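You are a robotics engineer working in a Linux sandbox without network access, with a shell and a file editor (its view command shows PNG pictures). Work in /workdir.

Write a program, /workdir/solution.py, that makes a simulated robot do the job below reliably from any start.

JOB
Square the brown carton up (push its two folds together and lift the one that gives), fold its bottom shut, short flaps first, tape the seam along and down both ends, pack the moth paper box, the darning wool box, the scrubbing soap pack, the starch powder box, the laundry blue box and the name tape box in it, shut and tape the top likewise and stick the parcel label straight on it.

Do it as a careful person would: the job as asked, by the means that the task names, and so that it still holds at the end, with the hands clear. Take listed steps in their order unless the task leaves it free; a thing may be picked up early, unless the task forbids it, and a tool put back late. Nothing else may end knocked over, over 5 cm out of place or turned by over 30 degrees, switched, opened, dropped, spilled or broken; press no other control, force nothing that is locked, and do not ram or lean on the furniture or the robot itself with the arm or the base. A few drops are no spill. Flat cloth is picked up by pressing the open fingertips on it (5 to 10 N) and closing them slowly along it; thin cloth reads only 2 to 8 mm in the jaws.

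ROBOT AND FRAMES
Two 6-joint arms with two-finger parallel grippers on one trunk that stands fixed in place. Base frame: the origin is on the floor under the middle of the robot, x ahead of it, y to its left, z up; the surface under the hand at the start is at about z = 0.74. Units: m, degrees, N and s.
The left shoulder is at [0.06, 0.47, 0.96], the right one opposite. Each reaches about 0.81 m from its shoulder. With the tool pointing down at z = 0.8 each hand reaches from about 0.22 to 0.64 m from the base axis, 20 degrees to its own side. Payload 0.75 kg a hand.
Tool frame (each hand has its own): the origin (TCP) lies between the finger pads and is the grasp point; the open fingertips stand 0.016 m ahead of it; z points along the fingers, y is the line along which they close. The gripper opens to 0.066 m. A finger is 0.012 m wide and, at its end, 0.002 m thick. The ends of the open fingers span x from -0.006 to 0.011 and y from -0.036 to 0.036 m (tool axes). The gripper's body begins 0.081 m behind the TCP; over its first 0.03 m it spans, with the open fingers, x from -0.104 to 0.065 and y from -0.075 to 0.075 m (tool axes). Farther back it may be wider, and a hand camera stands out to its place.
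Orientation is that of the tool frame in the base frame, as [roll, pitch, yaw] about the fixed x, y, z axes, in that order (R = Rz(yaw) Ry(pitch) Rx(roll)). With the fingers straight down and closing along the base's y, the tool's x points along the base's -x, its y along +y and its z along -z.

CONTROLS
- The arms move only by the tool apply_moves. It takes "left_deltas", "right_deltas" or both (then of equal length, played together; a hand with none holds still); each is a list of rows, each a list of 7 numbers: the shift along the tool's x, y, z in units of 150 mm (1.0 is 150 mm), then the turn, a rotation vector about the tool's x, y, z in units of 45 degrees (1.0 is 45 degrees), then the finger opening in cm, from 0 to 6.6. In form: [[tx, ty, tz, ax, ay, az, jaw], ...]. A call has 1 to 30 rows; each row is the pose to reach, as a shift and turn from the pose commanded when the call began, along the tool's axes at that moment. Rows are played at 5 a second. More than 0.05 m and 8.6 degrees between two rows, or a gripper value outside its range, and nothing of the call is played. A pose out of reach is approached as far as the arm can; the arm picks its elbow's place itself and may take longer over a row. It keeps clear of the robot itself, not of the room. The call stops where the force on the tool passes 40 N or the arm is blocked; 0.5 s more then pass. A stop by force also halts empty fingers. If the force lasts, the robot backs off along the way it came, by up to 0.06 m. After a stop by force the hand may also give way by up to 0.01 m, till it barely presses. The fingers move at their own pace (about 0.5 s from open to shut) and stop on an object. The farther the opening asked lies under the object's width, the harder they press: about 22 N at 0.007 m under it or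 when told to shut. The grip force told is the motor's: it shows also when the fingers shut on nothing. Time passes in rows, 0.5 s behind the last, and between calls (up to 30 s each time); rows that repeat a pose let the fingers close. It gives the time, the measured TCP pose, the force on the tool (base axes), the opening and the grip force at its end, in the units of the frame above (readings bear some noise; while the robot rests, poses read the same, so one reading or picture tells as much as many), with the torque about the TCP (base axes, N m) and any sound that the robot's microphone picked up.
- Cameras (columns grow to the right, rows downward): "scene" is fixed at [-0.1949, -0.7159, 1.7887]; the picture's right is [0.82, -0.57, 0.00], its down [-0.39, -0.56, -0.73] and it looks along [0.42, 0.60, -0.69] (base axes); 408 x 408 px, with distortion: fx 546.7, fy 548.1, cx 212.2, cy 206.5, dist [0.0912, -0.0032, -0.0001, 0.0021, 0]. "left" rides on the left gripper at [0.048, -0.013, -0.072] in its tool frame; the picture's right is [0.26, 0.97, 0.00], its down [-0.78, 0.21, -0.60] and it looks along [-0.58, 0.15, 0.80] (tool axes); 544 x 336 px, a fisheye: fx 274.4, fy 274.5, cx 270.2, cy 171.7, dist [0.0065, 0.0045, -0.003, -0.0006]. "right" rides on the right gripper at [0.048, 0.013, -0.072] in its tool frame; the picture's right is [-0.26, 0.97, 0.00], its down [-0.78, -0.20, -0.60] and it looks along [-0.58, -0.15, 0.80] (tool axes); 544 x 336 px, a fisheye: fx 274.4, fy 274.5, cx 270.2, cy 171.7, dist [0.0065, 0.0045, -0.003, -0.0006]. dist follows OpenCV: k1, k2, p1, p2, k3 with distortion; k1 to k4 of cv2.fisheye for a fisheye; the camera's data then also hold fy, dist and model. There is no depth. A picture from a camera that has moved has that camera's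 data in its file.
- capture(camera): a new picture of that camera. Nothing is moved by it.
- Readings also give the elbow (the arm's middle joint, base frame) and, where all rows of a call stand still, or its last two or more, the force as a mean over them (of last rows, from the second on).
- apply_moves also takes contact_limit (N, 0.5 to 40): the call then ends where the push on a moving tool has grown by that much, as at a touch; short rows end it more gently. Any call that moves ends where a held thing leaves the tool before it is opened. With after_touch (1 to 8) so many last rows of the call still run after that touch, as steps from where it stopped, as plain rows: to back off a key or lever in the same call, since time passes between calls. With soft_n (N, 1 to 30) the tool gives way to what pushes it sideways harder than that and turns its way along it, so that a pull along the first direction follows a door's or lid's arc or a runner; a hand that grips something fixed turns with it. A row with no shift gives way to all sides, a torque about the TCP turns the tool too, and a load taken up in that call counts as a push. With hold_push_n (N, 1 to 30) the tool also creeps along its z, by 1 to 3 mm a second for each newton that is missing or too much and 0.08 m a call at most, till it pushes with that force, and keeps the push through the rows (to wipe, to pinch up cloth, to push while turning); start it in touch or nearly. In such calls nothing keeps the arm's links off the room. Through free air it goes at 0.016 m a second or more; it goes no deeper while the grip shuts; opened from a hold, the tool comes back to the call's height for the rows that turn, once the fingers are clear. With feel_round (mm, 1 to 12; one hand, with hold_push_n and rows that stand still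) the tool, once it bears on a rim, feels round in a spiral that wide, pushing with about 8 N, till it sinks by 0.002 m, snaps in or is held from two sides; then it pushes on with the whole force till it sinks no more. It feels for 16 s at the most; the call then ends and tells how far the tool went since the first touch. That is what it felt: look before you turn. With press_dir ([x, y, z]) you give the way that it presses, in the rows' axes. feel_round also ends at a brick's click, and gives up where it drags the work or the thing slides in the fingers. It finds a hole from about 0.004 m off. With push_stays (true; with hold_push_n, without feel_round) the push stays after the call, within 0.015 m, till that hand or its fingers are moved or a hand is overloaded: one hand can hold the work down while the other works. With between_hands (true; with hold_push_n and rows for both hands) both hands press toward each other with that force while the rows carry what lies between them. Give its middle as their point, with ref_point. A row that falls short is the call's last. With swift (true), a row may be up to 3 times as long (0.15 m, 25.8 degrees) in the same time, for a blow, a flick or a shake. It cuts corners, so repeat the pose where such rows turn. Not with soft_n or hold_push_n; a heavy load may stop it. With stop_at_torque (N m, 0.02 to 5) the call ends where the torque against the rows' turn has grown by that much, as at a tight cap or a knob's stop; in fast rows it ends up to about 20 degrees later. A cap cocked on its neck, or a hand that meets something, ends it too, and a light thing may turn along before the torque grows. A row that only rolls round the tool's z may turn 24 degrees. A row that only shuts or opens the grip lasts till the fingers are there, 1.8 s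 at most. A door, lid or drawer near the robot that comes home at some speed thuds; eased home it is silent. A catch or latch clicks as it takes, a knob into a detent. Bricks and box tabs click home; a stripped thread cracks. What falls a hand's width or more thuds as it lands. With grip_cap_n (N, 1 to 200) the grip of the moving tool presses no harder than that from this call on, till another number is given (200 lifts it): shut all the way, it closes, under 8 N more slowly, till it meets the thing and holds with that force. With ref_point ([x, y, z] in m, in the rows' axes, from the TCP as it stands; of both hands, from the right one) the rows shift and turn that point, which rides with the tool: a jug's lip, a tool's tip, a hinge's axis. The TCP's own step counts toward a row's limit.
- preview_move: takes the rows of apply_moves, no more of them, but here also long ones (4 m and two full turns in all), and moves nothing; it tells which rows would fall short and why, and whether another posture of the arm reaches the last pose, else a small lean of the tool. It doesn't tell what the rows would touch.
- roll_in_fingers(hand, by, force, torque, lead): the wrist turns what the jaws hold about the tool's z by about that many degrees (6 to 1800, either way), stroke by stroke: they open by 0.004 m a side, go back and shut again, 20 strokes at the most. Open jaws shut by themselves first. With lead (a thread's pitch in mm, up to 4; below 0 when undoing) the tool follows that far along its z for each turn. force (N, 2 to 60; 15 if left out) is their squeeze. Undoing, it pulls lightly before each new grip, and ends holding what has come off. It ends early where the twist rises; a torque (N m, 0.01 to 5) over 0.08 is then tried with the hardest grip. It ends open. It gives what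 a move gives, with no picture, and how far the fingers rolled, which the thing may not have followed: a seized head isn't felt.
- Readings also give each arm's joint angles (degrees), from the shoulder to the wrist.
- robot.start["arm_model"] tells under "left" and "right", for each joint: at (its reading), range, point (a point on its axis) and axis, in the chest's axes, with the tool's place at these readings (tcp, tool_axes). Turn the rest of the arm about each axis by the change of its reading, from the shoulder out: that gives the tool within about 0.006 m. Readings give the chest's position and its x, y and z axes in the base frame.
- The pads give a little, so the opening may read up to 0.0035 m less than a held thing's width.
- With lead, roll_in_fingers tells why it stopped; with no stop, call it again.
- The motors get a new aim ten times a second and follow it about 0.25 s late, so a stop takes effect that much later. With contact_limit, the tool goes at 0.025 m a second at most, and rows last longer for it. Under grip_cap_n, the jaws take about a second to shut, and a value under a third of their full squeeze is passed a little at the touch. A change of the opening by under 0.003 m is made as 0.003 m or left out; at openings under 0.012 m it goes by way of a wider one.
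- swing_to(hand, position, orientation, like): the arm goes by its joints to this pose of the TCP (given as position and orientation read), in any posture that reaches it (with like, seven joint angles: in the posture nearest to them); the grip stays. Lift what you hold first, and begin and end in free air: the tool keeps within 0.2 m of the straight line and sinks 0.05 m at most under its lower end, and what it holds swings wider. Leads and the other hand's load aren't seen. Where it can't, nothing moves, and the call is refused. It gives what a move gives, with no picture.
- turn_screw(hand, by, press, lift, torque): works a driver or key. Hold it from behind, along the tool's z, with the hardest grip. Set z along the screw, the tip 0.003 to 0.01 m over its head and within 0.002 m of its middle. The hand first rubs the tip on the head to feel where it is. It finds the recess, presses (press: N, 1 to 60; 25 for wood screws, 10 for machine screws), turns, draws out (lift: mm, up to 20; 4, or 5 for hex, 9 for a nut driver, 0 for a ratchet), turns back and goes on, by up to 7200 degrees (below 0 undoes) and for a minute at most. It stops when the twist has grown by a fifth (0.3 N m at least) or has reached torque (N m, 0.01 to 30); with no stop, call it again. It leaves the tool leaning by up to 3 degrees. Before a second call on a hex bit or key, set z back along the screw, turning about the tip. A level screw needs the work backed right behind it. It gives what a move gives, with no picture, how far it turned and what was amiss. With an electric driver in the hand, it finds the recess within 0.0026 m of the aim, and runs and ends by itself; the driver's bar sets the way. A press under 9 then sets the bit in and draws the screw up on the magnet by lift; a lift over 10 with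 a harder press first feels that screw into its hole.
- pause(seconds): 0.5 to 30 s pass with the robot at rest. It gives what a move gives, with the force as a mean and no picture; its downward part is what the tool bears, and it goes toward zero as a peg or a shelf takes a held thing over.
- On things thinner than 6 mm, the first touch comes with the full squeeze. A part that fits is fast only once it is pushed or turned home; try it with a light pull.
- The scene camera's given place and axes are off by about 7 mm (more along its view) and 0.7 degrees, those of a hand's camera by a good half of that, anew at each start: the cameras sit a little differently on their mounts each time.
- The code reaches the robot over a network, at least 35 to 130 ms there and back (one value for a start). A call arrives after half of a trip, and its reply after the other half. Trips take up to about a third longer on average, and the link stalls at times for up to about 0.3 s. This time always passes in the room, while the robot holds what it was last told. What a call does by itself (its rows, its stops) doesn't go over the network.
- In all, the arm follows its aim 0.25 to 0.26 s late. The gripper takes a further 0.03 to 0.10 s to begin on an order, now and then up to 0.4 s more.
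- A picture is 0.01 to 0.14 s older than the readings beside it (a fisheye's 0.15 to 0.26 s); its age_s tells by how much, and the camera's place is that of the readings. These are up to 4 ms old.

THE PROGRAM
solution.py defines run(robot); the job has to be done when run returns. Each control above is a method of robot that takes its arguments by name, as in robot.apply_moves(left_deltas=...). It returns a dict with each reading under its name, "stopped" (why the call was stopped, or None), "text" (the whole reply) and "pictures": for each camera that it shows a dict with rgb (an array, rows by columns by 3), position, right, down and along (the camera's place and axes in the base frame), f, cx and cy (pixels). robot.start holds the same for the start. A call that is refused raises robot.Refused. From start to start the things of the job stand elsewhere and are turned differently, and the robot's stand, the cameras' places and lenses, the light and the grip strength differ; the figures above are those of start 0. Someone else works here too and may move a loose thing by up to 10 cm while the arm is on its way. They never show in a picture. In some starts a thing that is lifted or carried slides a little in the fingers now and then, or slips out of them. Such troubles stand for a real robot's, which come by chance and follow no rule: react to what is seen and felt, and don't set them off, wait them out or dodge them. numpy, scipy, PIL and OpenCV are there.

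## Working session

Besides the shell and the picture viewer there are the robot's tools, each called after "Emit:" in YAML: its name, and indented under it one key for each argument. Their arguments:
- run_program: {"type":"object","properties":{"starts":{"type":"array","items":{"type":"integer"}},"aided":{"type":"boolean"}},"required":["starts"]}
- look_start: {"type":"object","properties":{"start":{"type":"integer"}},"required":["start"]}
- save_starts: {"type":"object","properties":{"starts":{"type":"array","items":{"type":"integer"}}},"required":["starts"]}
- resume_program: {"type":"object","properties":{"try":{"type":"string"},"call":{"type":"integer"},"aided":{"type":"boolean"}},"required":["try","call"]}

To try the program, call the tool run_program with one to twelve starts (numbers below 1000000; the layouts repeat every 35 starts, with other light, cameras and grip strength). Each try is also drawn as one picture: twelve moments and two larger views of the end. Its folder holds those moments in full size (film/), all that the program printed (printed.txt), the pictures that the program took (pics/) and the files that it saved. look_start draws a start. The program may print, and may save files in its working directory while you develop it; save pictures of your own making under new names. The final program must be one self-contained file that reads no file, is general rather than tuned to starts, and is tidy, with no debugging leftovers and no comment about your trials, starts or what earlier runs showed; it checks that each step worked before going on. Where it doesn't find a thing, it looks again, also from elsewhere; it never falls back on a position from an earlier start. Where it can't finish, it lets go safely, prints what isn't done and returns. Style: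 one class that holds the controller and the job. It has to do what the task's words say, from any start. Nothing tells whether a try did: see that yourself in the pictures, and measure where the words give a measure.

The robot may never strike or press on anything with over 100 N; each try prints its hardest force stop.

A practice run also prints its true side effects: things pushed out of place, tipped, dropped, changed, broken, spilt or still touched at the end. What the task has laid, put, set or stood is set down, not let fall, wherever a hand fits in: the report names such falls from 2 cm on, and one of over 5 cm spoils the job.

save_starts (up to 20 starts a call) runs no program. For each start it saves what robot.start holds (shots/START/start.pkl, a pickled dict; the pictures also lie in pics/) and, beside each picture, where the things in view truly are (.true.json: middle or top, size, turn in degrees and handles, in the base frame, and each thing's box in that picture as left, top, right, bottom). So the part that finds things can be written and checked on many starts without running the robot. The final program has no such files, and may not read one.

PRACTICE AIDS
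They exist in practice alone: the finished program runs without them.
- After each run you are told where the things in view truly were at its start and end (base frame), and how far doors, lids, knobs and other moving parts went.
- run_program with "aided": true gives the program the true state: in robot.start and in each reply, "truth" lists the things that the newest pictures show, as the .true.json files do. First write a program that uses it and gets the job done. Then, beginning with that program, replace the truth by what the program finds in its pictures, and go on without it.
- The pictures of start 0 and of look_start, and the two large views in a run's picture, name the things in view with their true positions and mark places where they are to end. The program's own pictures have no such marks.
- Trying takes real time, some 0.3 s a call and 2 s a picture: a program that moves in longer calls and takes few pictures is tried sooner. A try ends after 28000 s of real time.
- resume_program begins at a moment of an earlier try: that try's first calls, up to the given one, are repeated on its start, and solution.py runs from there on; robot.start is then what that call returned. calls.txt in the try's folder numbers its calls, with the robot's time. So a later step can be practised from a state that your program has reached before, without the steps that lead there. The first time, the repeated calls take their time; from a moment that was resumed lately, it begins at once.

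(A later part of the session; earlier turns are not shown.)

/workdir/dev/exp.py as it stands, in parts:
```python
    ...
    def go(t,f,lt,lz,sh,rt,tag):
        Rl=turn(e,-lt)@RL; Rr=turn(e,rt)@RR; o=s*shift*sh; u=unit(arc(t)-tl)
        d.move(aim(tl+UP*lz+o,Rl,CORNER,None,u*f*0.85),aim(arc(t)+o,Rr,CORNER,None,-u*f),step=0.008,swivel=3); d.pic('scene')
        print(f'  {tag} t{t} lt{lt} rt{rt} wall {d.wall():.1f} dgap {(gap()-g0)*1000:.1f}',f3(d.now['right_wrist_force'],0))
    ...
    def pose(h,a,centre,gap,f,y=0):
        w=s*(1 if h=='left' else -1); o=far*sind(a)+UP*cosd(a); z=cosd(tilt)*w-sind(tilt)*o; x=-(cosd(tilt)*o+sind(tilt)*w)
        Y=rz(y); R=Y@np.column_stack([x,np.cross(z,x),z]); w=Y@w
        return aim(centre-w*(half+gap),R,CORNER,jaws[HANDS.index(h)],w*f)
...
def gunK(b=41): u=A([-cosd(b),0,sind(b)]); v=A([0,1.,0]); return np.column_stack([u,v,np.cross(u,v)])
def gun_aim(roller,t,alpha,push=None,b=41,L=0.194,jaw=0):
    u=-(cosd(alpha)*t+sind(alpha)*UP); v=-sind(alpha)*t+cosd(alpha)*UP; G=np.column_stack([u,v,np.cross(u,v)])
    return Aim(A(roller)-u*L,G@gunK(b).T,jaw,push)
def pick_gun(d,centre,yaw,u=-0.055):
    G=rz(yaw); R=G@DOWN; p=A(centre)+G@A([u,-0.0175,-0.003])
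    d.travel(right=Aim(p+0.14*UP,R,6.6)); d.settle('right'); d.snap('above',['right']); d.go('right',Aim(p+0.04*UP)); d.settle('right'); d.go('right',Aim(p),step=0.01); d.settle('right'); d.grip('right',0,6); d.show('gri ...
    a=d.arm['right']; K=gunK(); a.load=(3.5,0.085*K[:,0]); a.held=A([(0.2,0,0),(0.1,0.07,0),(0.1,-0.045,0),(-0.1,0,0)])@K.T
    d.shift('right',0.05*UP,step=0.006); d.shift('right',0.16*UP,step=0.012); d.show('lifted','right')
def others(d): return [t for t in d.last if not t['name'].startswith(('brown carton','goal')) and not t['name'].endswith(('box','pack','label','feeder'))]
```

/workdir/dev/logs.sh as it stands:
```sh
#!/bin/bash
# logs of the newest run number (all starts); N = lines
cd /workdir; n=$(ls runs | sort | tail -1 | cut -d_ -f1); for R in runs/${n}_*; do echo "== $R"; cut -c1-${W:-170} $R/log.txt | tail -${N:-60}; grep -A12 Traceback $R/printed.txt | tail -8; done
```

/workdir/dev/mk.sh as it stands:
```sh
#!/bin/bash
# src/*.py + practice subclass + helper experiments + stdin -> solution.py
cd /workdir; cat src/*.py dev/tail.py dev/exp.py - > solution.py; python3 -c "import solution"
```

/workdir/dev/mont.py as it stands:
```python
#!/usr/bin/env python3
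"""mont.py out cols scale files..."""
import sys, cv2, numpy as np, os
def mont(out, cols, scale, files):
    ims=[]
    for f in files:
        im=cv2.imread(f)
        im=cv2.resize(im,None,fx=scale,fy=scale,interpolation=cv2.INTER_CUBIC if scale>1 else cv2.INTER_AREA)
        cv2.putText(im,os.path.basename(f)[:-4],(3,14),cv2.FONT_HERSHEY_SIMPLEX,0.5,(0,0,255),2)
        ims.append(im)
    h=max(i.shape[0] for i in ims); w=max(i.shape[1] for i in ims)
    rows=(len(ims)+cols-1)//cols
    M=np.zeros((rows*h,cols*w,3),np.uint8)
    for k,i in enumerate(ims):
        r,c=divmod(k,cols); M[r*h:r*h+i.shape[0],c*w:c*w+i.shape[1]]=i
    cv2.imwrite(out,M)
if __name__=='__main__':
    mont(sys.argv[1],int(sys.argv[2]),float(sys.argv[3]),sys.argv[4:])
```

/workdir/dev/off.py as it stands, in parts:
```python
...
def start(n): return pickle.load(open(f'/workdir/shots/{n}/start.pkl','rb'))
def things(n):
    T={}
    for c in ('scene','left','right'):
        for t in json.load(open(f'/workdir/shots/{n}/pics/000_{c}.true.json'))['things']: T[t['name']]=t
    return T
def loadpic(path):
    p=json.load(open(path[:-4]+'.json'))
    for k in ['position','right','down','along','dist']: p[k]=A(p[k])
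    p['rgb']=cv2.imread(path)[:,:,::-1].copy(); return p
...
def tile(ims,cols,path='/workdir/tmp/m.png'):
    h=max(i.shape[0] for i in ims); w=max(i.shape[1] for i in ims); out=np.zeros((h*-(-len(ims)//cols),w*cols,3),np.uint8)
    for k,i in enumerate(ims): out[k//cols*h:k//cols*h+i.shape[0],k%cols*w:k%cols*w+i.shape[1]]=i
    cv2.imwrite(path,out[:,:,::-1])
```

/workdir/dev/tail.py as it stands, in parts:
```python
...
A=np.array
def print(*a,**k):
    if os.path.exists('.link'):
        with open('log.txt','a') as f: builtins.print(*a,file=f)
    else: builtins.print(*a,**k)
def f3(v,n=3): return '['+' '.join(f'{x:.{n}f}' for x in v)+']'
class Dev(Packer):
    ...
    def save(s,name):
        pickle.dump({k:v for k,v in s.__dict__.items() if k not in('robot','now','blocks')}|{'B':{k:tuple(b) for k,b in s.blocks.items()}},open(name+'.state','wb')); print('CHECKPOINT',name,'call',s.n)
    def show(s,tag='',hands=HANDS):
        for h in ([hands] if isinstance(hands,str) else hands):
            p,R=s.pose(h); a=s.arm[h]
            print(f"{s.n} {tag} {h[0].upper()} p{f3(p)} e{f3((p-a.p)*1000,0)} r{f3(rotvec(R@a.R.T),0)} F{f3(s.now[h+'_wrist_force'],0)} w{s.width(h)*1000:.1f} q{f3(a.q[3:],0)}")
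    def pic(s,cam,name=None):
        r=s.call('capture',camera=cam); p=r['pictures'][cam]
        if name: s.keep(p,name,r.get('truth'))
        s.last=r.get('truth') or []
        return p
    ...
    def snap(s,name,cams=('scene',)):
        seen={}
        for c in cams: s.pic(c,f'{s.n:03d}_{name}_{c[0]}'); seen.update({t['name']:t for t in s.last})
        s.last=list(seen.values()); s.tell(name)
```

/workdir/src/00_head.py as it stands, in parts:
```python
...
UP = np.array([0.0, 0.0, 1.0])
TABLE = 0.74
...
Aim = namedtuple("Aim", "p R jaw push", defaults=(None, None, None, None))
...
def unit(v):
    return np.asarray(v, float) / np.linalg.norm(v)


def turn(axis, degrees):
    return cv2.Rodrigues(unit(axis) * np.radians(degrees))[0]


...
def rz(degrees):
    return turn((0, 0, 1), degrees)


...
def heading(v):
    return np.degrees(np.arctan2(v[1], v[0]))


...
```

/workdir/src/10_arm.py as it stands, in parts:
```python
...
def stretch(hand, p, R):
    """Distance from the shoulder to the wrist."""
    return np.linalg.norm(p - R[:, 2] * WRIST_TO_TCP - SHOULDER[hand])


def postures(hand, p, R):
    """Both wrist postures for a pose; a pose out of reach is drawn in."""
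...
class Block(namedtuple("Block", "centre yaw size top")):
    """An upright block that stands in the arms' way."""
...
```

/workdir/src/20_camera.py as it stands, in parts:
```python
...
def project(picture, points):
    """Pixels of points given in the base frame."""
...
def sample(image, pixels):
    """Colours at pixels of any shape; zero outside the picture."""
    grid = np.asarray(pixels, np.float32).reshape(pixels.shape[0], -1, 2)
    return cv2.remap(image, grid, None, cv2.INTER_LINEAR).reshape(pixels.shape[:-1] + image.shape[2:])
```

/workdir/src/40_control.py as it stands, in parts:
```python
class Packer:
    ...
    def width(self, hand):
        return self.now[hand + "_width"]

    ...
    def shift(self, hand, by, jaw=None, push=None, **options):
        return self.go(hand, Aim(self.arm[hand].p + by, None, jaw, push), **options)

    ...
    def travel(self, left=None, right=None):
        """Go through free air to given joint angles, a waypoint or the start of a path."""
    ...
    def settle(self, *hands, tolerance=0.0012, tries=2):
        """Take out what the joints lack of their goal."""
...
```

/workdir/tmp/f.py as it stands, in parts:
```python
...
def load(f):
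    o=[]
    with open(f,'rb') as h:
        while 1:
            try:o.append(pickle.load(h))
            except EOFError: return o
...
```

View /workdir/tmp/m.png

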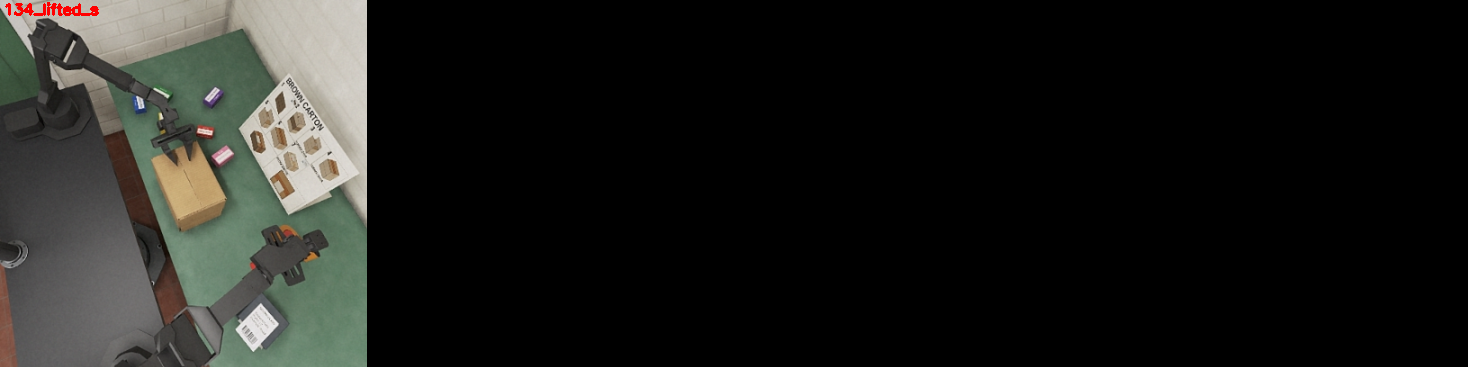

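```bash
cd /workdir && tail -4 runs/045_start5/calls.txt | cut -c1-300; cat > tmp/a.py <<'E'
exec(open('/workdir/dev/off.py').read())
c=A([0.412,0.004,0]); s=rz(-88)[:,0]; t=-s
P=lambda a,z:c+a*s+UP*z; g=lambda a,z,al,f=ZERO:gun_aim(P(a,z),t,al,f)
for w in [(0.19,0.95,135),(0.134,0.87,135),(0.134,0.93,135),(0.12,0.94,120),(0.04,0.94,120),(-0.12,0.94,120),(0.04,0.94,90),(0.04,0.94,60)]:
    a=g(*w); print(w,[f3(q,0) for q in postures('right',a.p,a.R)],round(stretch('right',a.p,a.R),3))
E
python3 tmp/a.py
```

```text
134 242.0 s apply_moves
135 242.1 s capture
136 242.2 s capture
137 246.2 s apply_moves
(0.19, 0.95, 135) ['[13 -24 129 54 23 172]', '[13 -24 129 -126 -23 -8]'] 0.312
(0.134, 0.87, 135) ['[26 -14 137 131 9 98]', '[26 -14 137 -49 -9 -82]'] 0.276
(0.134, 0.93, 135) ['[26 -20 130 40 10 -170]', '[26 -20 130 -140 -10 10]'] 0.311
(0.12, 0.94, 120) ['[41 -14 113 -27 30 -110]', '[41 -14 113 153 -30 70]'] 0.384
(0.04, 0.94, 120) ['[52 -4 102 -39 36 -94]', '[52 -4 102 141 -36 86]'] 0.427
(-0.12, 0.94, 120) ['[65 23 65 -41 52 -89]', '[65 23 65 139 -52 91]'] 0.54
(0.04, 0.94, 90) ['[65 25 54 -43 78 -117]', '[65 25 54 137 -78 63]'] 0.564
(0.04, 0.94, 60) ['[72 49 26 -57 101 -139]', '[72 49 26 123 -101 41]'] 0.676
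```

```bash
cd /workdir && dev/mk.sh <<'E'
def run(robot):
    d=Dev(robot,'044_start5/long'); z0=TABLE+0.186; c=A([0.412,0.004,0]); s=rz(-88)[:,0]; t=-s
    d.blocks['carton']=Block(c,heading(s),(0.25,0.18),0.93)
    pick_gun(d,[0.593,-0.318,0.769],-2); d.save('lifted')
    P=lambda a,z:c+a*s+UP*z; g=lambda a,z,al,f=ZERO:gun_aim(P(a,z),t,al,f)
    wall=[g(0.134,z,118,t*5) for z in (0.87,0.89,0.91,0.926)]; top=[g(0.131,0.935,118,4*t-4*UP)]+[g(a,0.94,115,-7*UP) for a in (0.122,0.1,0.07,0.04)]
    d.travel(right=postures('right',*g(0.17,0.95,118)[:2])[0]); d.go('right',g(0.16,0.87,118)); d.settle('right'); d.snap('ready',['scene','right']); print(others(d)); d.save('gun')
    d.go('right',g(0.134,0.87,118),step=0.006)
    for k,w in enumerate(wall+top):
        d.go('right',w,step=0.006); d.show('','right')
        if k%2==0: d.snap('t%d'%k,['scene','right']); print([t['name'] for t in others(d)])
    d.snap('end',['left']); d.save('laid'); d.shift('right',0.08*UP,push=ZERO,step=0.01); d.show('','right'); d.snap('up',['scene','right','left'])
E
```

```text
(no output)
```

Emit:
resume_program:
  try: "044_start5"
  call: 122
  aided: true

```text
start 5: the program ran to its end; ended at 268 s after 43 calls; force stops 0; side effects: post carton back bottom is still touched; post carton front bottom is still touched; post gun is still touched; picture: runs/046_start5/film.png
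truly, at the start (base frame, m): brown carton middle [0.403, 0.074, 0.742], turned -79.0 degrees; moth paper box middle [0.477, 0.498, 0.752], turned 127.0 degrees; brown carton inside top [0.359, 0.066, 0.828], turned -79.0 degrees; darning wool box middle [0.687, 0.393, 0.755], turned 31.0 degrees; scrubbing soap pack middle [0.443, 0.347, 0.757], turned 75.0 degrees; starch powder box middle [0.604, 0.106, 0.759], turned -163.0 degrees; laundry blue box middle [0.366, 0.48, 0.755], turned -98.0 degrees; name tape box middle [0.585, 0.244, 0.753], turned 147.0 degrees; parcel label middle [0.446, -0.499, 0.815], turned -71.0 degrees; brown carton front bottom flap middle [0.311, 0.057, 0.742], turned to 0.0 degrees (shut 90.0, open 0.0); brown carton left bottom flap middle [0.308, 0.092, 0.749], turned to 0.0 degrees (shut 90.0, open 0.0); brown carton back bottom flap middle [0.342, -0.11, 0.752], turned to 0.0 degrees (shut 90.0, open 0.0); brown carton left wall middle [0.396, 0.109, 0.749], turned to 2.0 degrees (shut 90.0, open 0.0); brown carton back wall middle [0.434, -0.093, 0.752], turned to 178.0 degrees (shut 90.0, open 0.0); brown carton left top flap middle [0.485, 0.125, 0.749], turned to 0.0 degrees (shut 90.0, open 0.0); brown carton front top flap middle [0.495, 0.092, 0.742], turned to 0.0 degrees (shut 90.0, open 0.0)
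truly, at the end (base frame, m): brown carton middle [0.317, 0.063, 0.876], turned -93.0 degrees; moth paper box middle [0.477, 0.498, 0.752], turned 127.0 degrees; brown carton inside top [0.404, 0.058, 0.921], turned -93.0 degrees; darning wool box middle [0.687, 0.393, 0.755], turned 31.0 degrees; scrubbing soap pack middle [0.443, 0.347, 0.757], turned 75.0 degrees; starch powder box middle [0.604, 0.106, 0.759], turned -163.0 degrees; laundry blue box middle [0.366, 0.48, 0.755], turned -98.0 degrees; name tape box middle [0.585, 0.244, 0.753], turned 147.0 degrees; parcel label middle [0.446, -0.499, 0.815], turned -71.0 degrees; brown carton back bottom flap middle [0.447, 0.056, 0.927], turned to 90.3 degrees (shut 90.0, open 0.0); brown carton front bottom flap middle [0.36, 0.06, 0.927], turned to 89.6 degrees (shut 90.0, open 0.0); brown carton left bottom flap middle [0.408, 0.137, 0.923], turned to 90.0 degrees (shut 90.0, open 0.0); red tape gun middle [0.411, -0.103, 1.126], turned 96.0 degrees; brown carton right bottom flap middle [0.399, -0.02, 0.923], turned to 90.0 degrees (shut 90.0, open 0.0); brown carton back wall middle [0.491, 0.053, 0.876], turned to 89.9 degrees (shut 90.0, open 0.0); brown carton right wall middle [0.397, -0.064, 0.876], turned to 90.1 degrees (shut 90.0, open 0.0)
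truly, parts that move: brown carton front bottom flap turns from 90 (shut) to 0 (open) degrees: 0 at the start, 0 to 89.6 on the way, 89.6 at the end; brown carton left bottom flap turns from 90 (shut) to 0 (open) degrees: 0 at the start, 0 to 90 on the way, 90 at the end; brown carton back bottom flap turns from 90 (shut) to 0 (open) degrees: 0 at the start, 0 to 90.3 on the way, 90.3 at the end; brown carton left wall turns from 90 (shut) to 0 (open) degrees: 2 at the start, 2 to 2 on the way, 2 at the end; brown carton back wall turns from 90 (shut) to 0 (open) degrees: 178 at the start, 89.9 to 178 on the way, 89.9 at the end; brown carton left top flap turns from 90 (shut) to 0 (open) degrees: 0 at the start, 0 to 0 on the way, 0 at the end; brown carton front top flap turns from 90 (shut) to 0 (open) degrees: 0 at the start, 0 to 0.4 on the way, 0.4 at the end; brown carton right bottom flap turns from 90 (shut) to 0 (open) degrees: 90 at the start, 90 to 90 on the way, 90 at the end
```

```bash
cd /workdir && W=130 dev/logs.sh; R=$(ls -d runs/* | tail -1); python3 dev/mont.py tmp/m.png 4 0.9 $R/[0-9]*_s.png
```

```text
== runs/046_start5
   T above C[0.325 0.000 0.876] yaw-88.0 tilt90 babo=90 bato=1 bawa=90 frbo=90 in[0.412 0.004 0.921] y-88 lebo=90 ribo=90
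132 grip R p[0.540 -0.334 0.769] e[3 -0 3] r[-0 -0 -0] F[-2 0 -0] w21.7 q[0 55 18]
134 lifted R p[0.538 -0.337 0.974] e[0 -4 -2] r[-0 0 -0] F[-0 1 -5] w21.5 q[0 87 18]
CHECKPOINT lifted call 134
   T ready C[0.325 0.000 0.876] yaw-88.0 tilt90 G[0.425 -0.239 0.979] yaw94.0 tilt90 h[[0.427, -0.265, 1.071]] babo=90 bato=1 bawa
[{'name': 'red tape gun', 'centre': [0.425, -0.239, 0.979], 'size': [0.307, 0.125, 0.058], 'yaw': 94.0, 'tilt': 90, 'foot_top_z': 
CHECKPOINT gun call 140
142  R p[0.423 -0.224 1.041] e[3 -3 -0] r[-1 -0 -0] F[-1 -8 -4] w23.2 q[-42 20 -95]
   T t0 C[0.325 0.000 0.876] yaw-88.0 tilt90 G[0.425 -0.224 0.974] yaw92.0 tilt90 h[[0.425, -0.237, 1.068]] babo=90 bawa=90 frbo=9
['red tape gun']
145  R p[0.421 -0.221 1.060] e[1 -0 -2] r[-2 -0 1] F[1 -6 -7] w23.5 q[-36 23 -102]
  >> 146 heard: rip
146  R p[0.422 -0.221 1.078] e[2 0 -3] r[-1 -0 1] F[1 -6 -8] w23.5 q[-31 27 -107]
   T t2 C[0.325 0.000 0.876] yaw-88.0 tilt90 G[0.423 -0.222 1.011] yaw93.0 tilt90 h[[0.423, -0.233, 1.105]] babo=90 bawa=90 frbo=9
['red tape gun']
149  R p[0.421 -0.221 1.095] e[2 -0 -3] r[-1 -0 1] F[-0 -6 -8] w23.5 q[-28 30 -110]
  >> 150 heard: rip
150  R p[0.422 -0.222 1.101] e[2 -4 -5] r[-1 0 0] F[0 -6 -8] w23.5 q[-27 31 -111]
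   T t4 C[0.325 0.000 0.876] yaw-88.0 tilt90 G[0.422 -0.222 1.034] yaw94.0 tilt90 h[[0.423, -0.233, 1.128]] babo=90 bawa=90 frbo=9
['red tape gun']
153  R p[0.425 -0.209 1.104] e[6 -9 -12] r[-2 1 -1] F[-1 -7 -5] w23.5 q[-31 37 -109]
  >> 154 heard: rip
154  R p[0.431 -0.196 1.103] e[13 -18 -13] r[-4 1 -1] F[-1 -10 -5] w24.4 q[-34 39 -105]
   T t6 C[0.322 0.009 0.876] yaw-89.0 tilt90 G[0.427 -0.200 1.036] yaw104.0 tilt88 h[[0.429, -0.2, 1.131]] babo=90 bawa=90 frbo=90
['red tape gun']
157  R p[0.425 -0.160 1.103] e[8 -12 -13] r[-3 1 -1] F[-2 -9 -6] w25.5 q[-37 41 -100]
158  R p[0.424 -0.128 1.103] e[8 -10 -13] r[-3 1 -1] F[-2 -8 -6] w26.4 q[-39 43 -97]
   T t8 C[0.317 0.061 0.876] yaw-93.0 tilt90 G[0.422 -0.144 1.036] yaw140.0 tilt85 h[[0.429, -0.135, 1.13]] babo=90 bawa=90 frbo=9
['red tape gun']
   T end C[0.317 0.061 0.876] yaw-93.0 tilt90 G[0.422 -0.144 1.036] yaw140.0 tilt85 h[[0.429, -0.135, 1.13]] babo=90 bawa=90 frbo=
CHECKPOINT laid call 161
  >> 162 heard: rip, snap
162  R p[0.413 -0.112 1.196] e[-4 6 1] r[1 1 1] F[-2 -4 -6] w21.7 q[-31 56 -109]
   T up C[0.317 0.063 0.876] yaw-93.0 tilt90 G[0.411 -0.103 1.126] yaw96.0 tilt89 h[[0.414, -0.125, 1.218]] babo=90 bawa=90 frbo=9
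```

View /workdir/tmp/m.png

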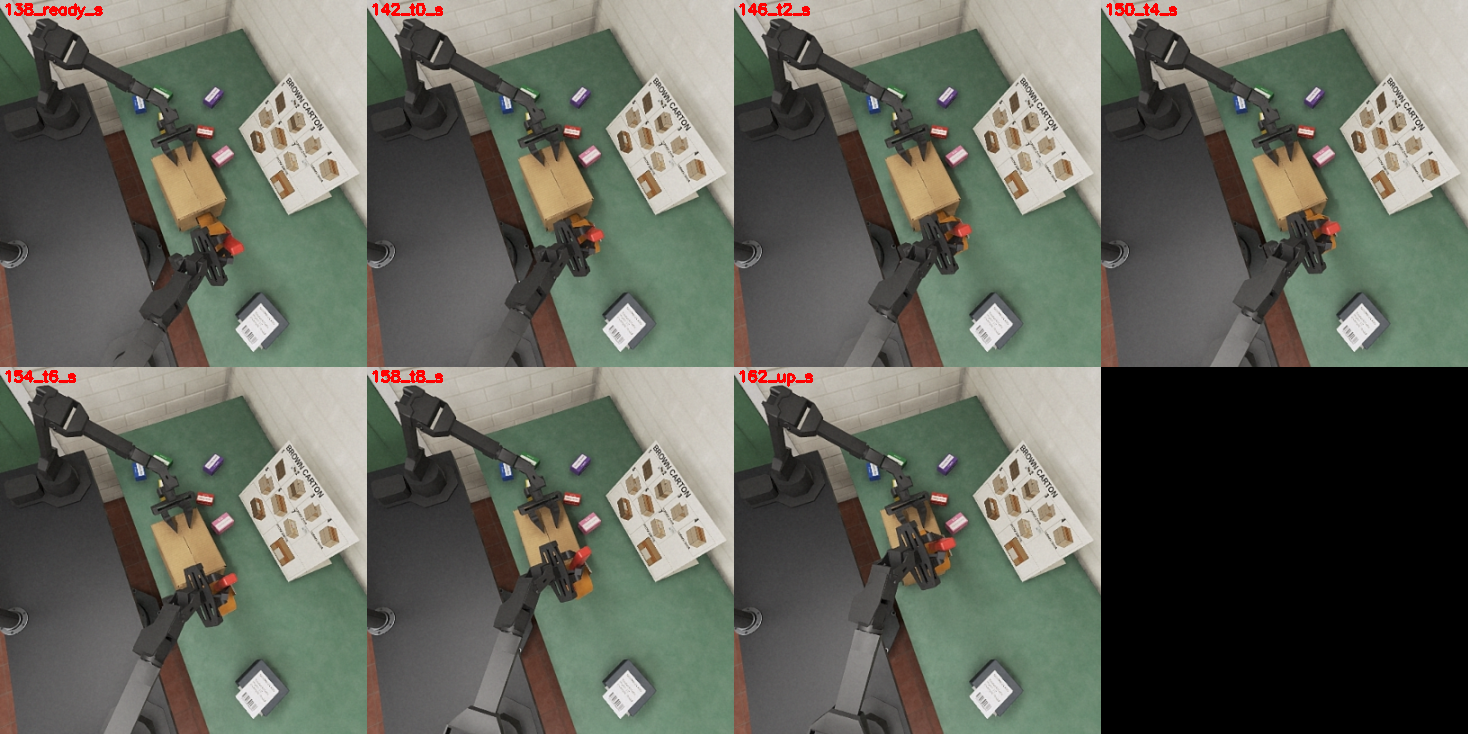

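```bash
cd /workdir; R=runs/046_start5; python3 dev/mont.py tmp/m.png 3 0.95 $R/*above_r.png $R/*ready_r.png $R/*t2_r.png $R/*t8_r.png $R/*up_r.png $R/*up_l.png; python3 - <<'E'
import json,glob
for f in sorted(glob.glob('/workdir/runs/046_start5/*_s.json')):
    j=json.load(open(f)); g=[t for t in j['truth'] if 'gun' in t['name']]
    print(f[-16:],g and (g[0]['centre'],g[0]['foot_top_z'],g[0]['handles']),j['read']['right_position'],j['read']['right_moment'])
E
```

```text
138_ready_s.json ([0.425, -0.239, 0.979], [0.814, 1.144], [[0.427, -0.265, 1.071]]) [0.424, -0.2478, 1.0434] [-0.31, 0.07, 0.0]
t5/142_t0_s.json ([0.425, -0.224, 0.974], [0.809, 1.14], [[0.425, -0.237, 1.068]]) [0.4227, -0.2238, 1.0408] [-1.08, -0.06, -0.05]
t5/146_t2_s.json ([0.423, -0.222, 1.011], [0.846, 1.176], [[0.423, -0.233, 1.105]]) [0.4217, -0.2207, 1.0782] [-1.13, -0.17, -0.06]
t5/150_t4_s.json ([0.422, -0.222, 1.034], [0.869, 1.199], [[0.423, -0.233, 1.128]]) [0.4217, -0.2215, 1.1011] [-0.92, -0.13, -0.07]
t5/154_t6_s.json ([0.429, -0.204, 1.036], [0.873, 1.199], [[0.432, -0.203, 1.131]]) [0.431, -0.196, 1.1032] [-1.28, -0.13, 0.05]
t5/158_t8_s.json ([0.422, -0.144, 1.036], [0.875, 1.197], [[0.429, -0.135, 1.13]]) [0.4245, -0.1284, 1.1025] [-0.99, 0.06, 0.18]
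t5/162_up_s.json ([0.411, -0.103, 1.126], [0.96, 1.292], [[0.414, -0.125, 1.218]]) [0.4126, -0.1116, 1.1964] [-0.05, -0.04, 0.01]
```

View /workdir/tmp/m.png

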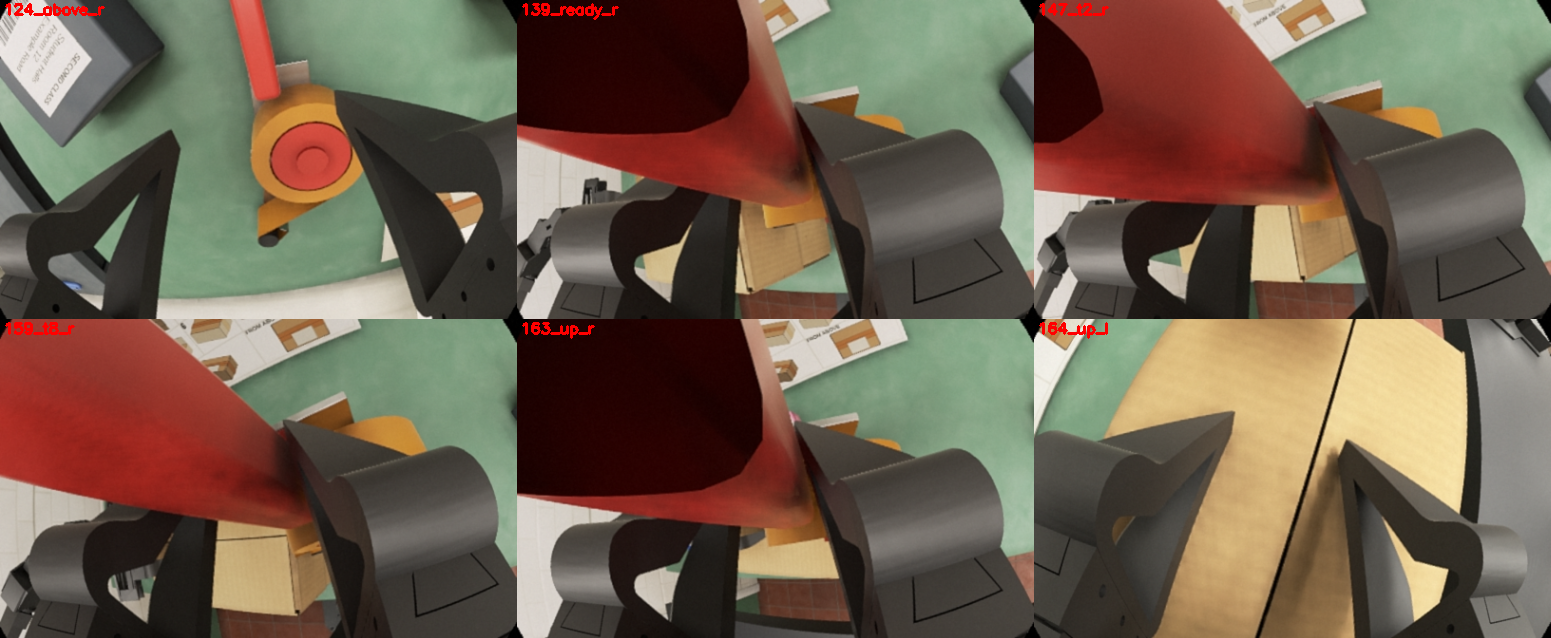

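```bash
cd /workdir && cat > tmp/a.py <<'E'
exec(open('/workdir/dev/off.py').read())
ims=[]
def gunview(p,c,yaw,z):
    U,V=np.meshgrid(np.arange(-0.19,0.19,0.0005),np.arange(0.1,-0.1,-0.0005)); P=A([c[0],c[1],z])+np.stack([U,V,0*U],-1)@rz(yaw).T
    im=sample(p['rgb'],project(p,P)).copy()
    for u in np.arange(-0.15,0.151,0.05):
        for v in (-0.05,0,0.05): cv2.drawMarker(im,(int((u+0.19)/0.0005),int((0.1-v)/0.0005)),(255,0,255),0,7)
    return im
ims.append(gunview(loadpic('runs/046_start5/124_above_r.png'),[0.593,-0.318],-2,0.797))
ims.append(gunview(start(5)['pictures']['scene'],[0.593,-0.318],-2,0.797))
for n in (6,15,24,32):
    g=things(n)['red tape gun']
    for cam in ('right','scene'):
        if any(t['name']=='red tape gun' for t in json.load(open(f'shots/{n}/pics/000_{cam}.true.json'))['things']): ims.append(gunview(start(n)['pictures'][cam],g['centre'],g['yaw'],0.797)); break
tile(ims[:4],2)
E
python3 tmp/a.py
```

```text
(no output)
```

View /workdir/tmp/m.png

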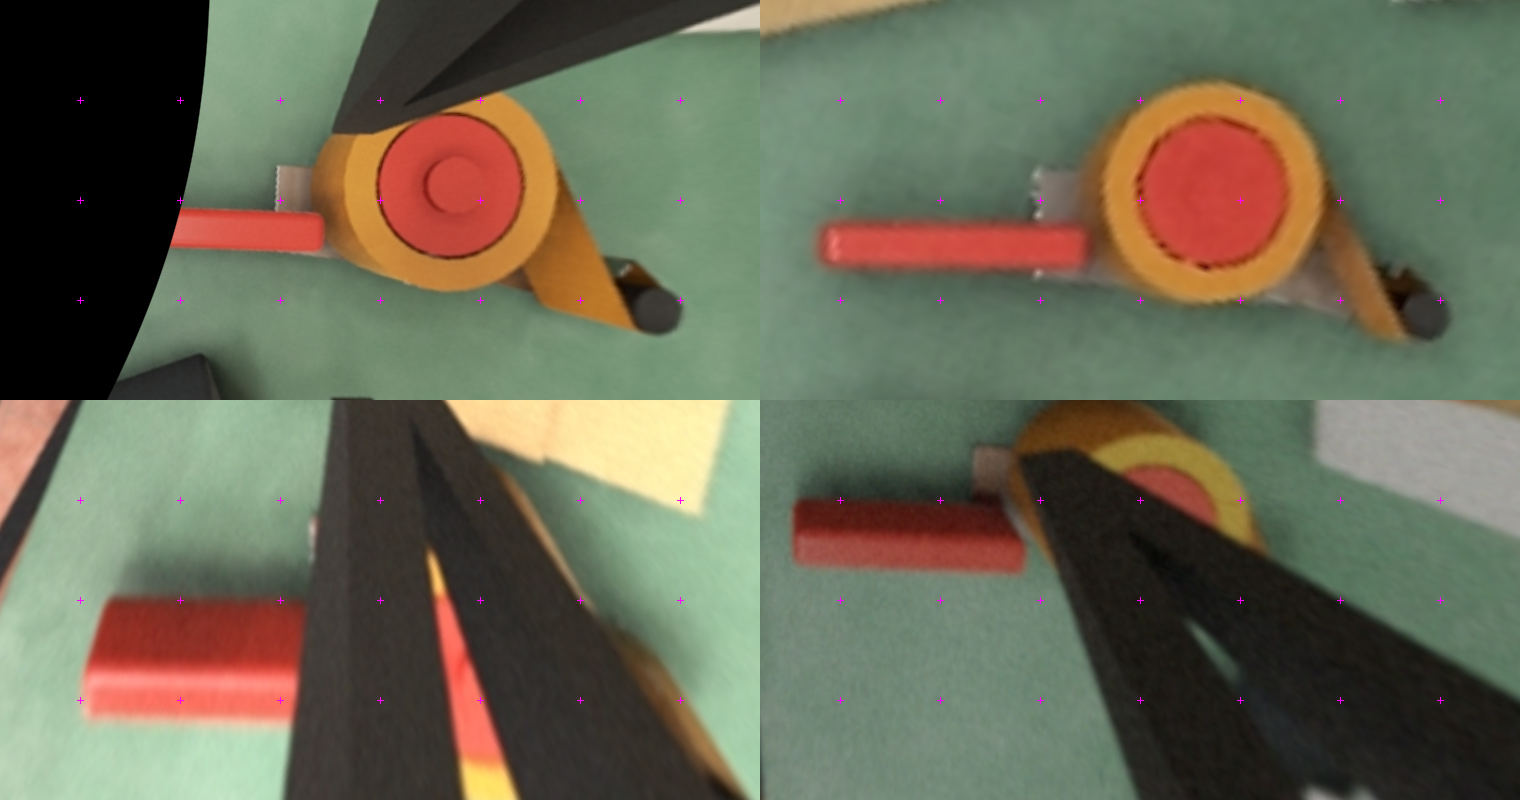

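```bash
cd /workdir
python3 - <<'E'
s=open('dev/exp.py').read()
s=s.replace("b=41,L=0.194,jaw=0","b=41,L=0.201,jaw=0").replace("return Aim(A(roller)-u*L,G@gunK(b).T,jaw,push)","return Aim(A(roller)-u*L+0.0335*v,G@gunK(b).T,jaw,push)")
s+='''def roller_truth(d):
    g=[t for t in d.last if t['name']=='red tape gun']
    if not g: return None
    g=g[0]; w=(d.pose('right')[1]@gunK())[:,2]; m=A(g['centre'])-A(g['handles'][0]); u=turn(w,-10.6)@unit(m); v=np.cross(w,u)
    return A(g['centre'])+0.142*u-0.051*v, np.degrees(np.arctan2(-u[2],-u@np.cross(w,UP)))
def rt(d,c,s,tag=''):
    d.pic('right'); r=roller_truth(d); n=np.cross(UP,s); p,R=d.pose('right'); m=p+R@gunK()@A([0.201,-0.0335,0]); L=lambda x:f3([(x-c)@s*1000,(x-c)@n*1000,x[2]*1000],0)
    print(d.n,tag,'true',r and (L(r[0]),round(r[1])),'read',L(m),'F',f3(d.now['right_wrist_force'],0),'w',round(d.width('right')*1000,1))
'''
open('dev/exp.py','w').write(s)
E
dev/mk.sh <<'E'
def run(robot):
    d=Dev(robot,'046_start5/lifted'); z0=TABLE+0.186; c=A([0.412,0.004,0]); s=rz(-88)[:,0]; t=-s
    P=lambda a,z:c+a*s+UP*z; g=lambda a,z,al,f=ZERO:gun_aim(P(a,z),t,al,f)
    d.travel(right=postures('right',*g(0.17,0.95,105)[:2])[0]); d.go('right',g(0.16,0.87,105)); d.settle('right'); rt(d,c,s,'ready'); d.save('gun')
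    for w in [(0.135,0.87,105),(0.125,0.87,105,t*3),(0.125,0.9,105,t*3),(0.125,0.925,105,t*3),(0.125,0.94,105,t*3),(0.125,0.95,105,t*2),(0.12,0.96,105),(0.1,0.96,105),(0.1,0.945,105),(0.1,0.94,105,-5*UP),(0.07,0.94,105,-5*UP),(0.03,0.94,110,-5*UP)]:
        d.go('right',g(*w),step=0.006); rt(d,c,s,str(w[:2]))
    d.snap('laid',['left','scene']); d.save('laid')
    for z in (0.95,0.96,0.97,0.98,0.99,1.0,1.02): d.go('right',g(0.03,z,110),step=0.006); rt(d,c,s,str(z))
    d.go('right',g(0.3,1.05,110)); d.snap('up',['scene','left']); d.shift('left',0.08*UP,push=ZERO); d.shift('left',A([0,-0.13,0.03]));  d.snap('off',['scene','left'])
E
```

```text
(no output)
```

Emit:
resume_program:
  try: "046_start5"
  call: 134
  aided: true

```text
start 5: the program ran to its end; ended at 283 s after 52 calls; force stops 0; side effects: post gun is still touched; picture: runs/047_start5/film.png
truly, at the start (base frame, m): brown carton middle [0.403, 0.074, 0.742], turned -79.0 degrees; moth paper box middle [0.477, 0.498, 0.752], turned 127.0 degrees; brown carton inside top [0.359, 0.066, 0.828], turned -79.0 degrees; darning wool box middle [0.687, 0.393, 0.755], turned 31.0 degrees; scrubbing soap pack middle [0.443, 0.347, 0.757], turned 75.0 degrees; starch powder box middle [0.604, 0.106, 0.759], turned -163.0 degrees; laundry blue box middle [0.366, 0.48, 0.755], turned -98.0 degrees; name tape box middle [0.585, 0.244, 0.753], turned 147.0 degrees; parcel label middle [0.446, -0.499, 0.815], turned -71.0 degrees; brown carton front bottom flap middle [0.311, 0.057, 0.742], turned to 0.0 degrees (shut 90.0, open 0.0); brown carton left bottom flap middle [0.308, 0.092, 0.749], turned to 0.0 degrees (shut 90.0, open 0.0); brown carton back bottom flap middle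 [0.342, -0.11, 0.752], turned to 0.0 degrees (shut 90.0, open 0.0); brown carton left wall middle [0.396, 0.109, 0.749], turned to 2.0 degrees (shut 90.0, open 0.0); brown carton back wall middle [0.434, -0.093, 0.752], turned to 178.0 degrees (shut 90.0, open 0.0); brown carton left top flap middle [0.485, 0.125, 0.749], turned to 0.0 degrees (shut 90.0, open 0.0); brown carton front top flap middle [0.495, 0.092, 0.742], turned to 0.0 degrees (shut 90.0, open 0.0)
truly, at the end (base frame, m): brown carton middle [0.325, 0.0, 0.876], turned -88.0 degrees; moth paper box middle [0.477, 0.498, 0.752], turned 127.0 degrees; brown carton inside top [0.412, 0.004, 0.921], turned -88.0 degrees; darning wool box middle [0.687, 0.393, 0.755], turned 31.0 degrees; scrubbing soap pack middle [0.443, 0.347, 0.757], turned 75.0 degrees; starch powder box middle [0.604, 0.106, 0.759], turned -163.0 degrees; name tape box middle [0.585, 0.244, 0.753], turned 147.0 degrees; parcel label middle [0.446, -0.499, 0.815], turned -71.0 degrees; red tape gun middle [0.423, -0.388, 1.165], turned 97.0 degrees; brown carton right bottom flap middle [0.415, -0.075, 0.923], turned to 90.0 degrees (shut 90.0, open 0.0); brown carton front bottom flap middle [0.368, 0.002, 0.927], turned to 90.1 degrees (shut 90.0, open 0.0); brown carton back bottom flap middle [0.456, 0.006, 0.927], turned to 90.3 degrees (shut 90.0, open 0.0); brown carton right wall middle [0.417, -0.118, 0.876], turned to 90.1 degrees (shut 90.0, open 0.0); brown carton left bottom flap middle [0.409, 0.082, 0.923], turned to 90.0 degrees (shut 90.0, open 0.0); brown carton left wall middle [0.407, 0.126, 0.876], turned to 90.1 degrees (shut 90.0, open 0.0); brown carton right top flap middle [0.417, -0.118, 0.787], turned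 to -0.0 degrees (shut 90.0, open 0.0)
truly, parts that move: brown carton front bottom flap turns from 90 (shut) to 0 (open) degrees: 0 at the start, 0 to 90.1 on the way, 90.1 at the end; brown carton left bottom flap turns from 90 (shut) to 0 (open) degrees: 0 at the start, 0 to 90 on the way, 90 at the end; brown carton back bottom flap turns from 90 (shut) to 0 (open) degrees: 0 at the start, 0 to 90.3 on the way, 90.3 at the end; brown carton left wall turns from 90 (shut) to 0 (open) degrees: 2 at the start, 2 to 90.1 on the way, 90.1 at the end; brown carton back wall turns from 90 (shut) to 0 (open) degrees: 178 at the start, 89.9 to 178 on the way, 89.9 at the end; brown carton left top flap turns from 90 (shut) to 0 (open) degrees: 0 at the start, 0 to 0 on the way, 0 at the end; brown carton front top flap turns from 90 (shut) to 0 (open) degrees: 0 at the start, 0 to 0.4 on the way, 0.4 at the end; brown carton right bottom flap turns from 90 (shut) to 0 (open) degrees: 90 at the start, 90 to 90 on the way, 90 at the end
```

```bash
cd /workdir && W=130 dev/logs.sh; R=$(ls -d runs/* | tail -1); python3 dev/mont.py tmp/m.png 3 0.9 $R/[0-9]*_s.png $R/[0-9]*_l.png
```

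```text
== runs/047_start5
139 ready true ('[165 1 868]', 104) read [159 2 873] F [0 -1 -6] w 21.7
CHECKPOINT gun call 139
141 (0.135, 0.87) true ('[142 1 866]', 104) read [136 2 871] F [-2 -2 -5] w 21.7
143 (0.125, 0.87) true ('[135 -2 863]', 103) read [128 1 869] F [-2 -5 -6] w 21.7
145 (0.125, 0.9) true ('[133 -6 891]', 103) read [125 -3 898] F [1 -2 -6] w 21.7
147 (0.125, 0.925) true ('[136 -4 915]', 102) read [125 -3 922] F [0 -3 -7] w 21.7
149 (0.125, 0.94) true ('[127 -6 934]', 104) read [118 -4 942] F [0 -1 -5] w 21.7
151 (0.125, 0.95) true ('[127 -10 942]', 103) read [116 -7 951] F [0 1 -6] w 21.7
153 (0.12, 0.96) true ('[127 -5 951]', 103) read [118 -3 958] F [-2 -4 -7] w 21.7
155 (0.1, 0.96) true ('[113 3 953]', 102) read [102 4 961] F [-2 -3 -5] w 21.7
  >> 156 heard: rip
157 (0.1, 0.945) true ('[109 1 940]', 103) read [98 5 948] F [2 0 -0] w 21.7
159 (0.1, 0.94) true ('[101 4 940]', 105) read [97 6 945] F [2 0 5] w 21.7
  >> 160 heard: rip
161 (0.07, 0.94) true ('[73 1 941]', 105) read [70 4 945] F [-2 -3 1] w 21.7
  >> 162 heard: rip
163 (0.03, 0.94) true ('[30 5 940]', 111) read [27 6 945] F [-1 -2 -1] w 21.7
   T laid C[0.325 0.000 0.876] yaw-88.0 tilt90 G[0.421 -0.124 1.055] yaw94.0 tilt89 h[[0.422, -0.141, 1.149]] babo=90 bawa=90 frbo
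CHECKPOINT laid call 165
167 0.95 true ('[31 -5 944]', 110) read [28 -2 947] F [-0 -2 -6] w 21.7
169 0.96 true ('[34 -4 951]', 109) read [29 -3 956] F [-1 -2 -7] w 21.7
171 0.97 true ('[32 -6 963]', 110) read [28 -3 967] F [-1 -2 -6] w 21.7
173 0.98 true ('[30 -5 973]', 110) read [27 -4 977] F [-1 -4 -6] w 21.7
175 0.99 true ('[30 -7 985]', 110) read [27 -4 989] F [-1 -3 -8] w 21.7
177 1.0 true ('[30 -5 996]', 110) read [27 -3 1000] F [-2 -3 -7] w 21.7
179 1.02 true ('[31 -8 1015]', 110) read [27 -4 1020] F [-3 -3 -7] w 21.7
  >> 180 heard: snap
   T up C[0.325 0.000 0.876] yaw-88.0 tilt90 G[0.423 -0.388 1.164] yaw97.0 tilt89 h[[0.426, -0.405, 1.257]] babo=90 bawa=90 frbo=9
   T off C[0.325 0.000 0.876] yaw-88.0 tilt90 G[0.423 -0.388 1.165] yaw97.0 tilt89 h[[0.426, -0.405, 1.258]] babo=90 bawa=90 frbo=
```

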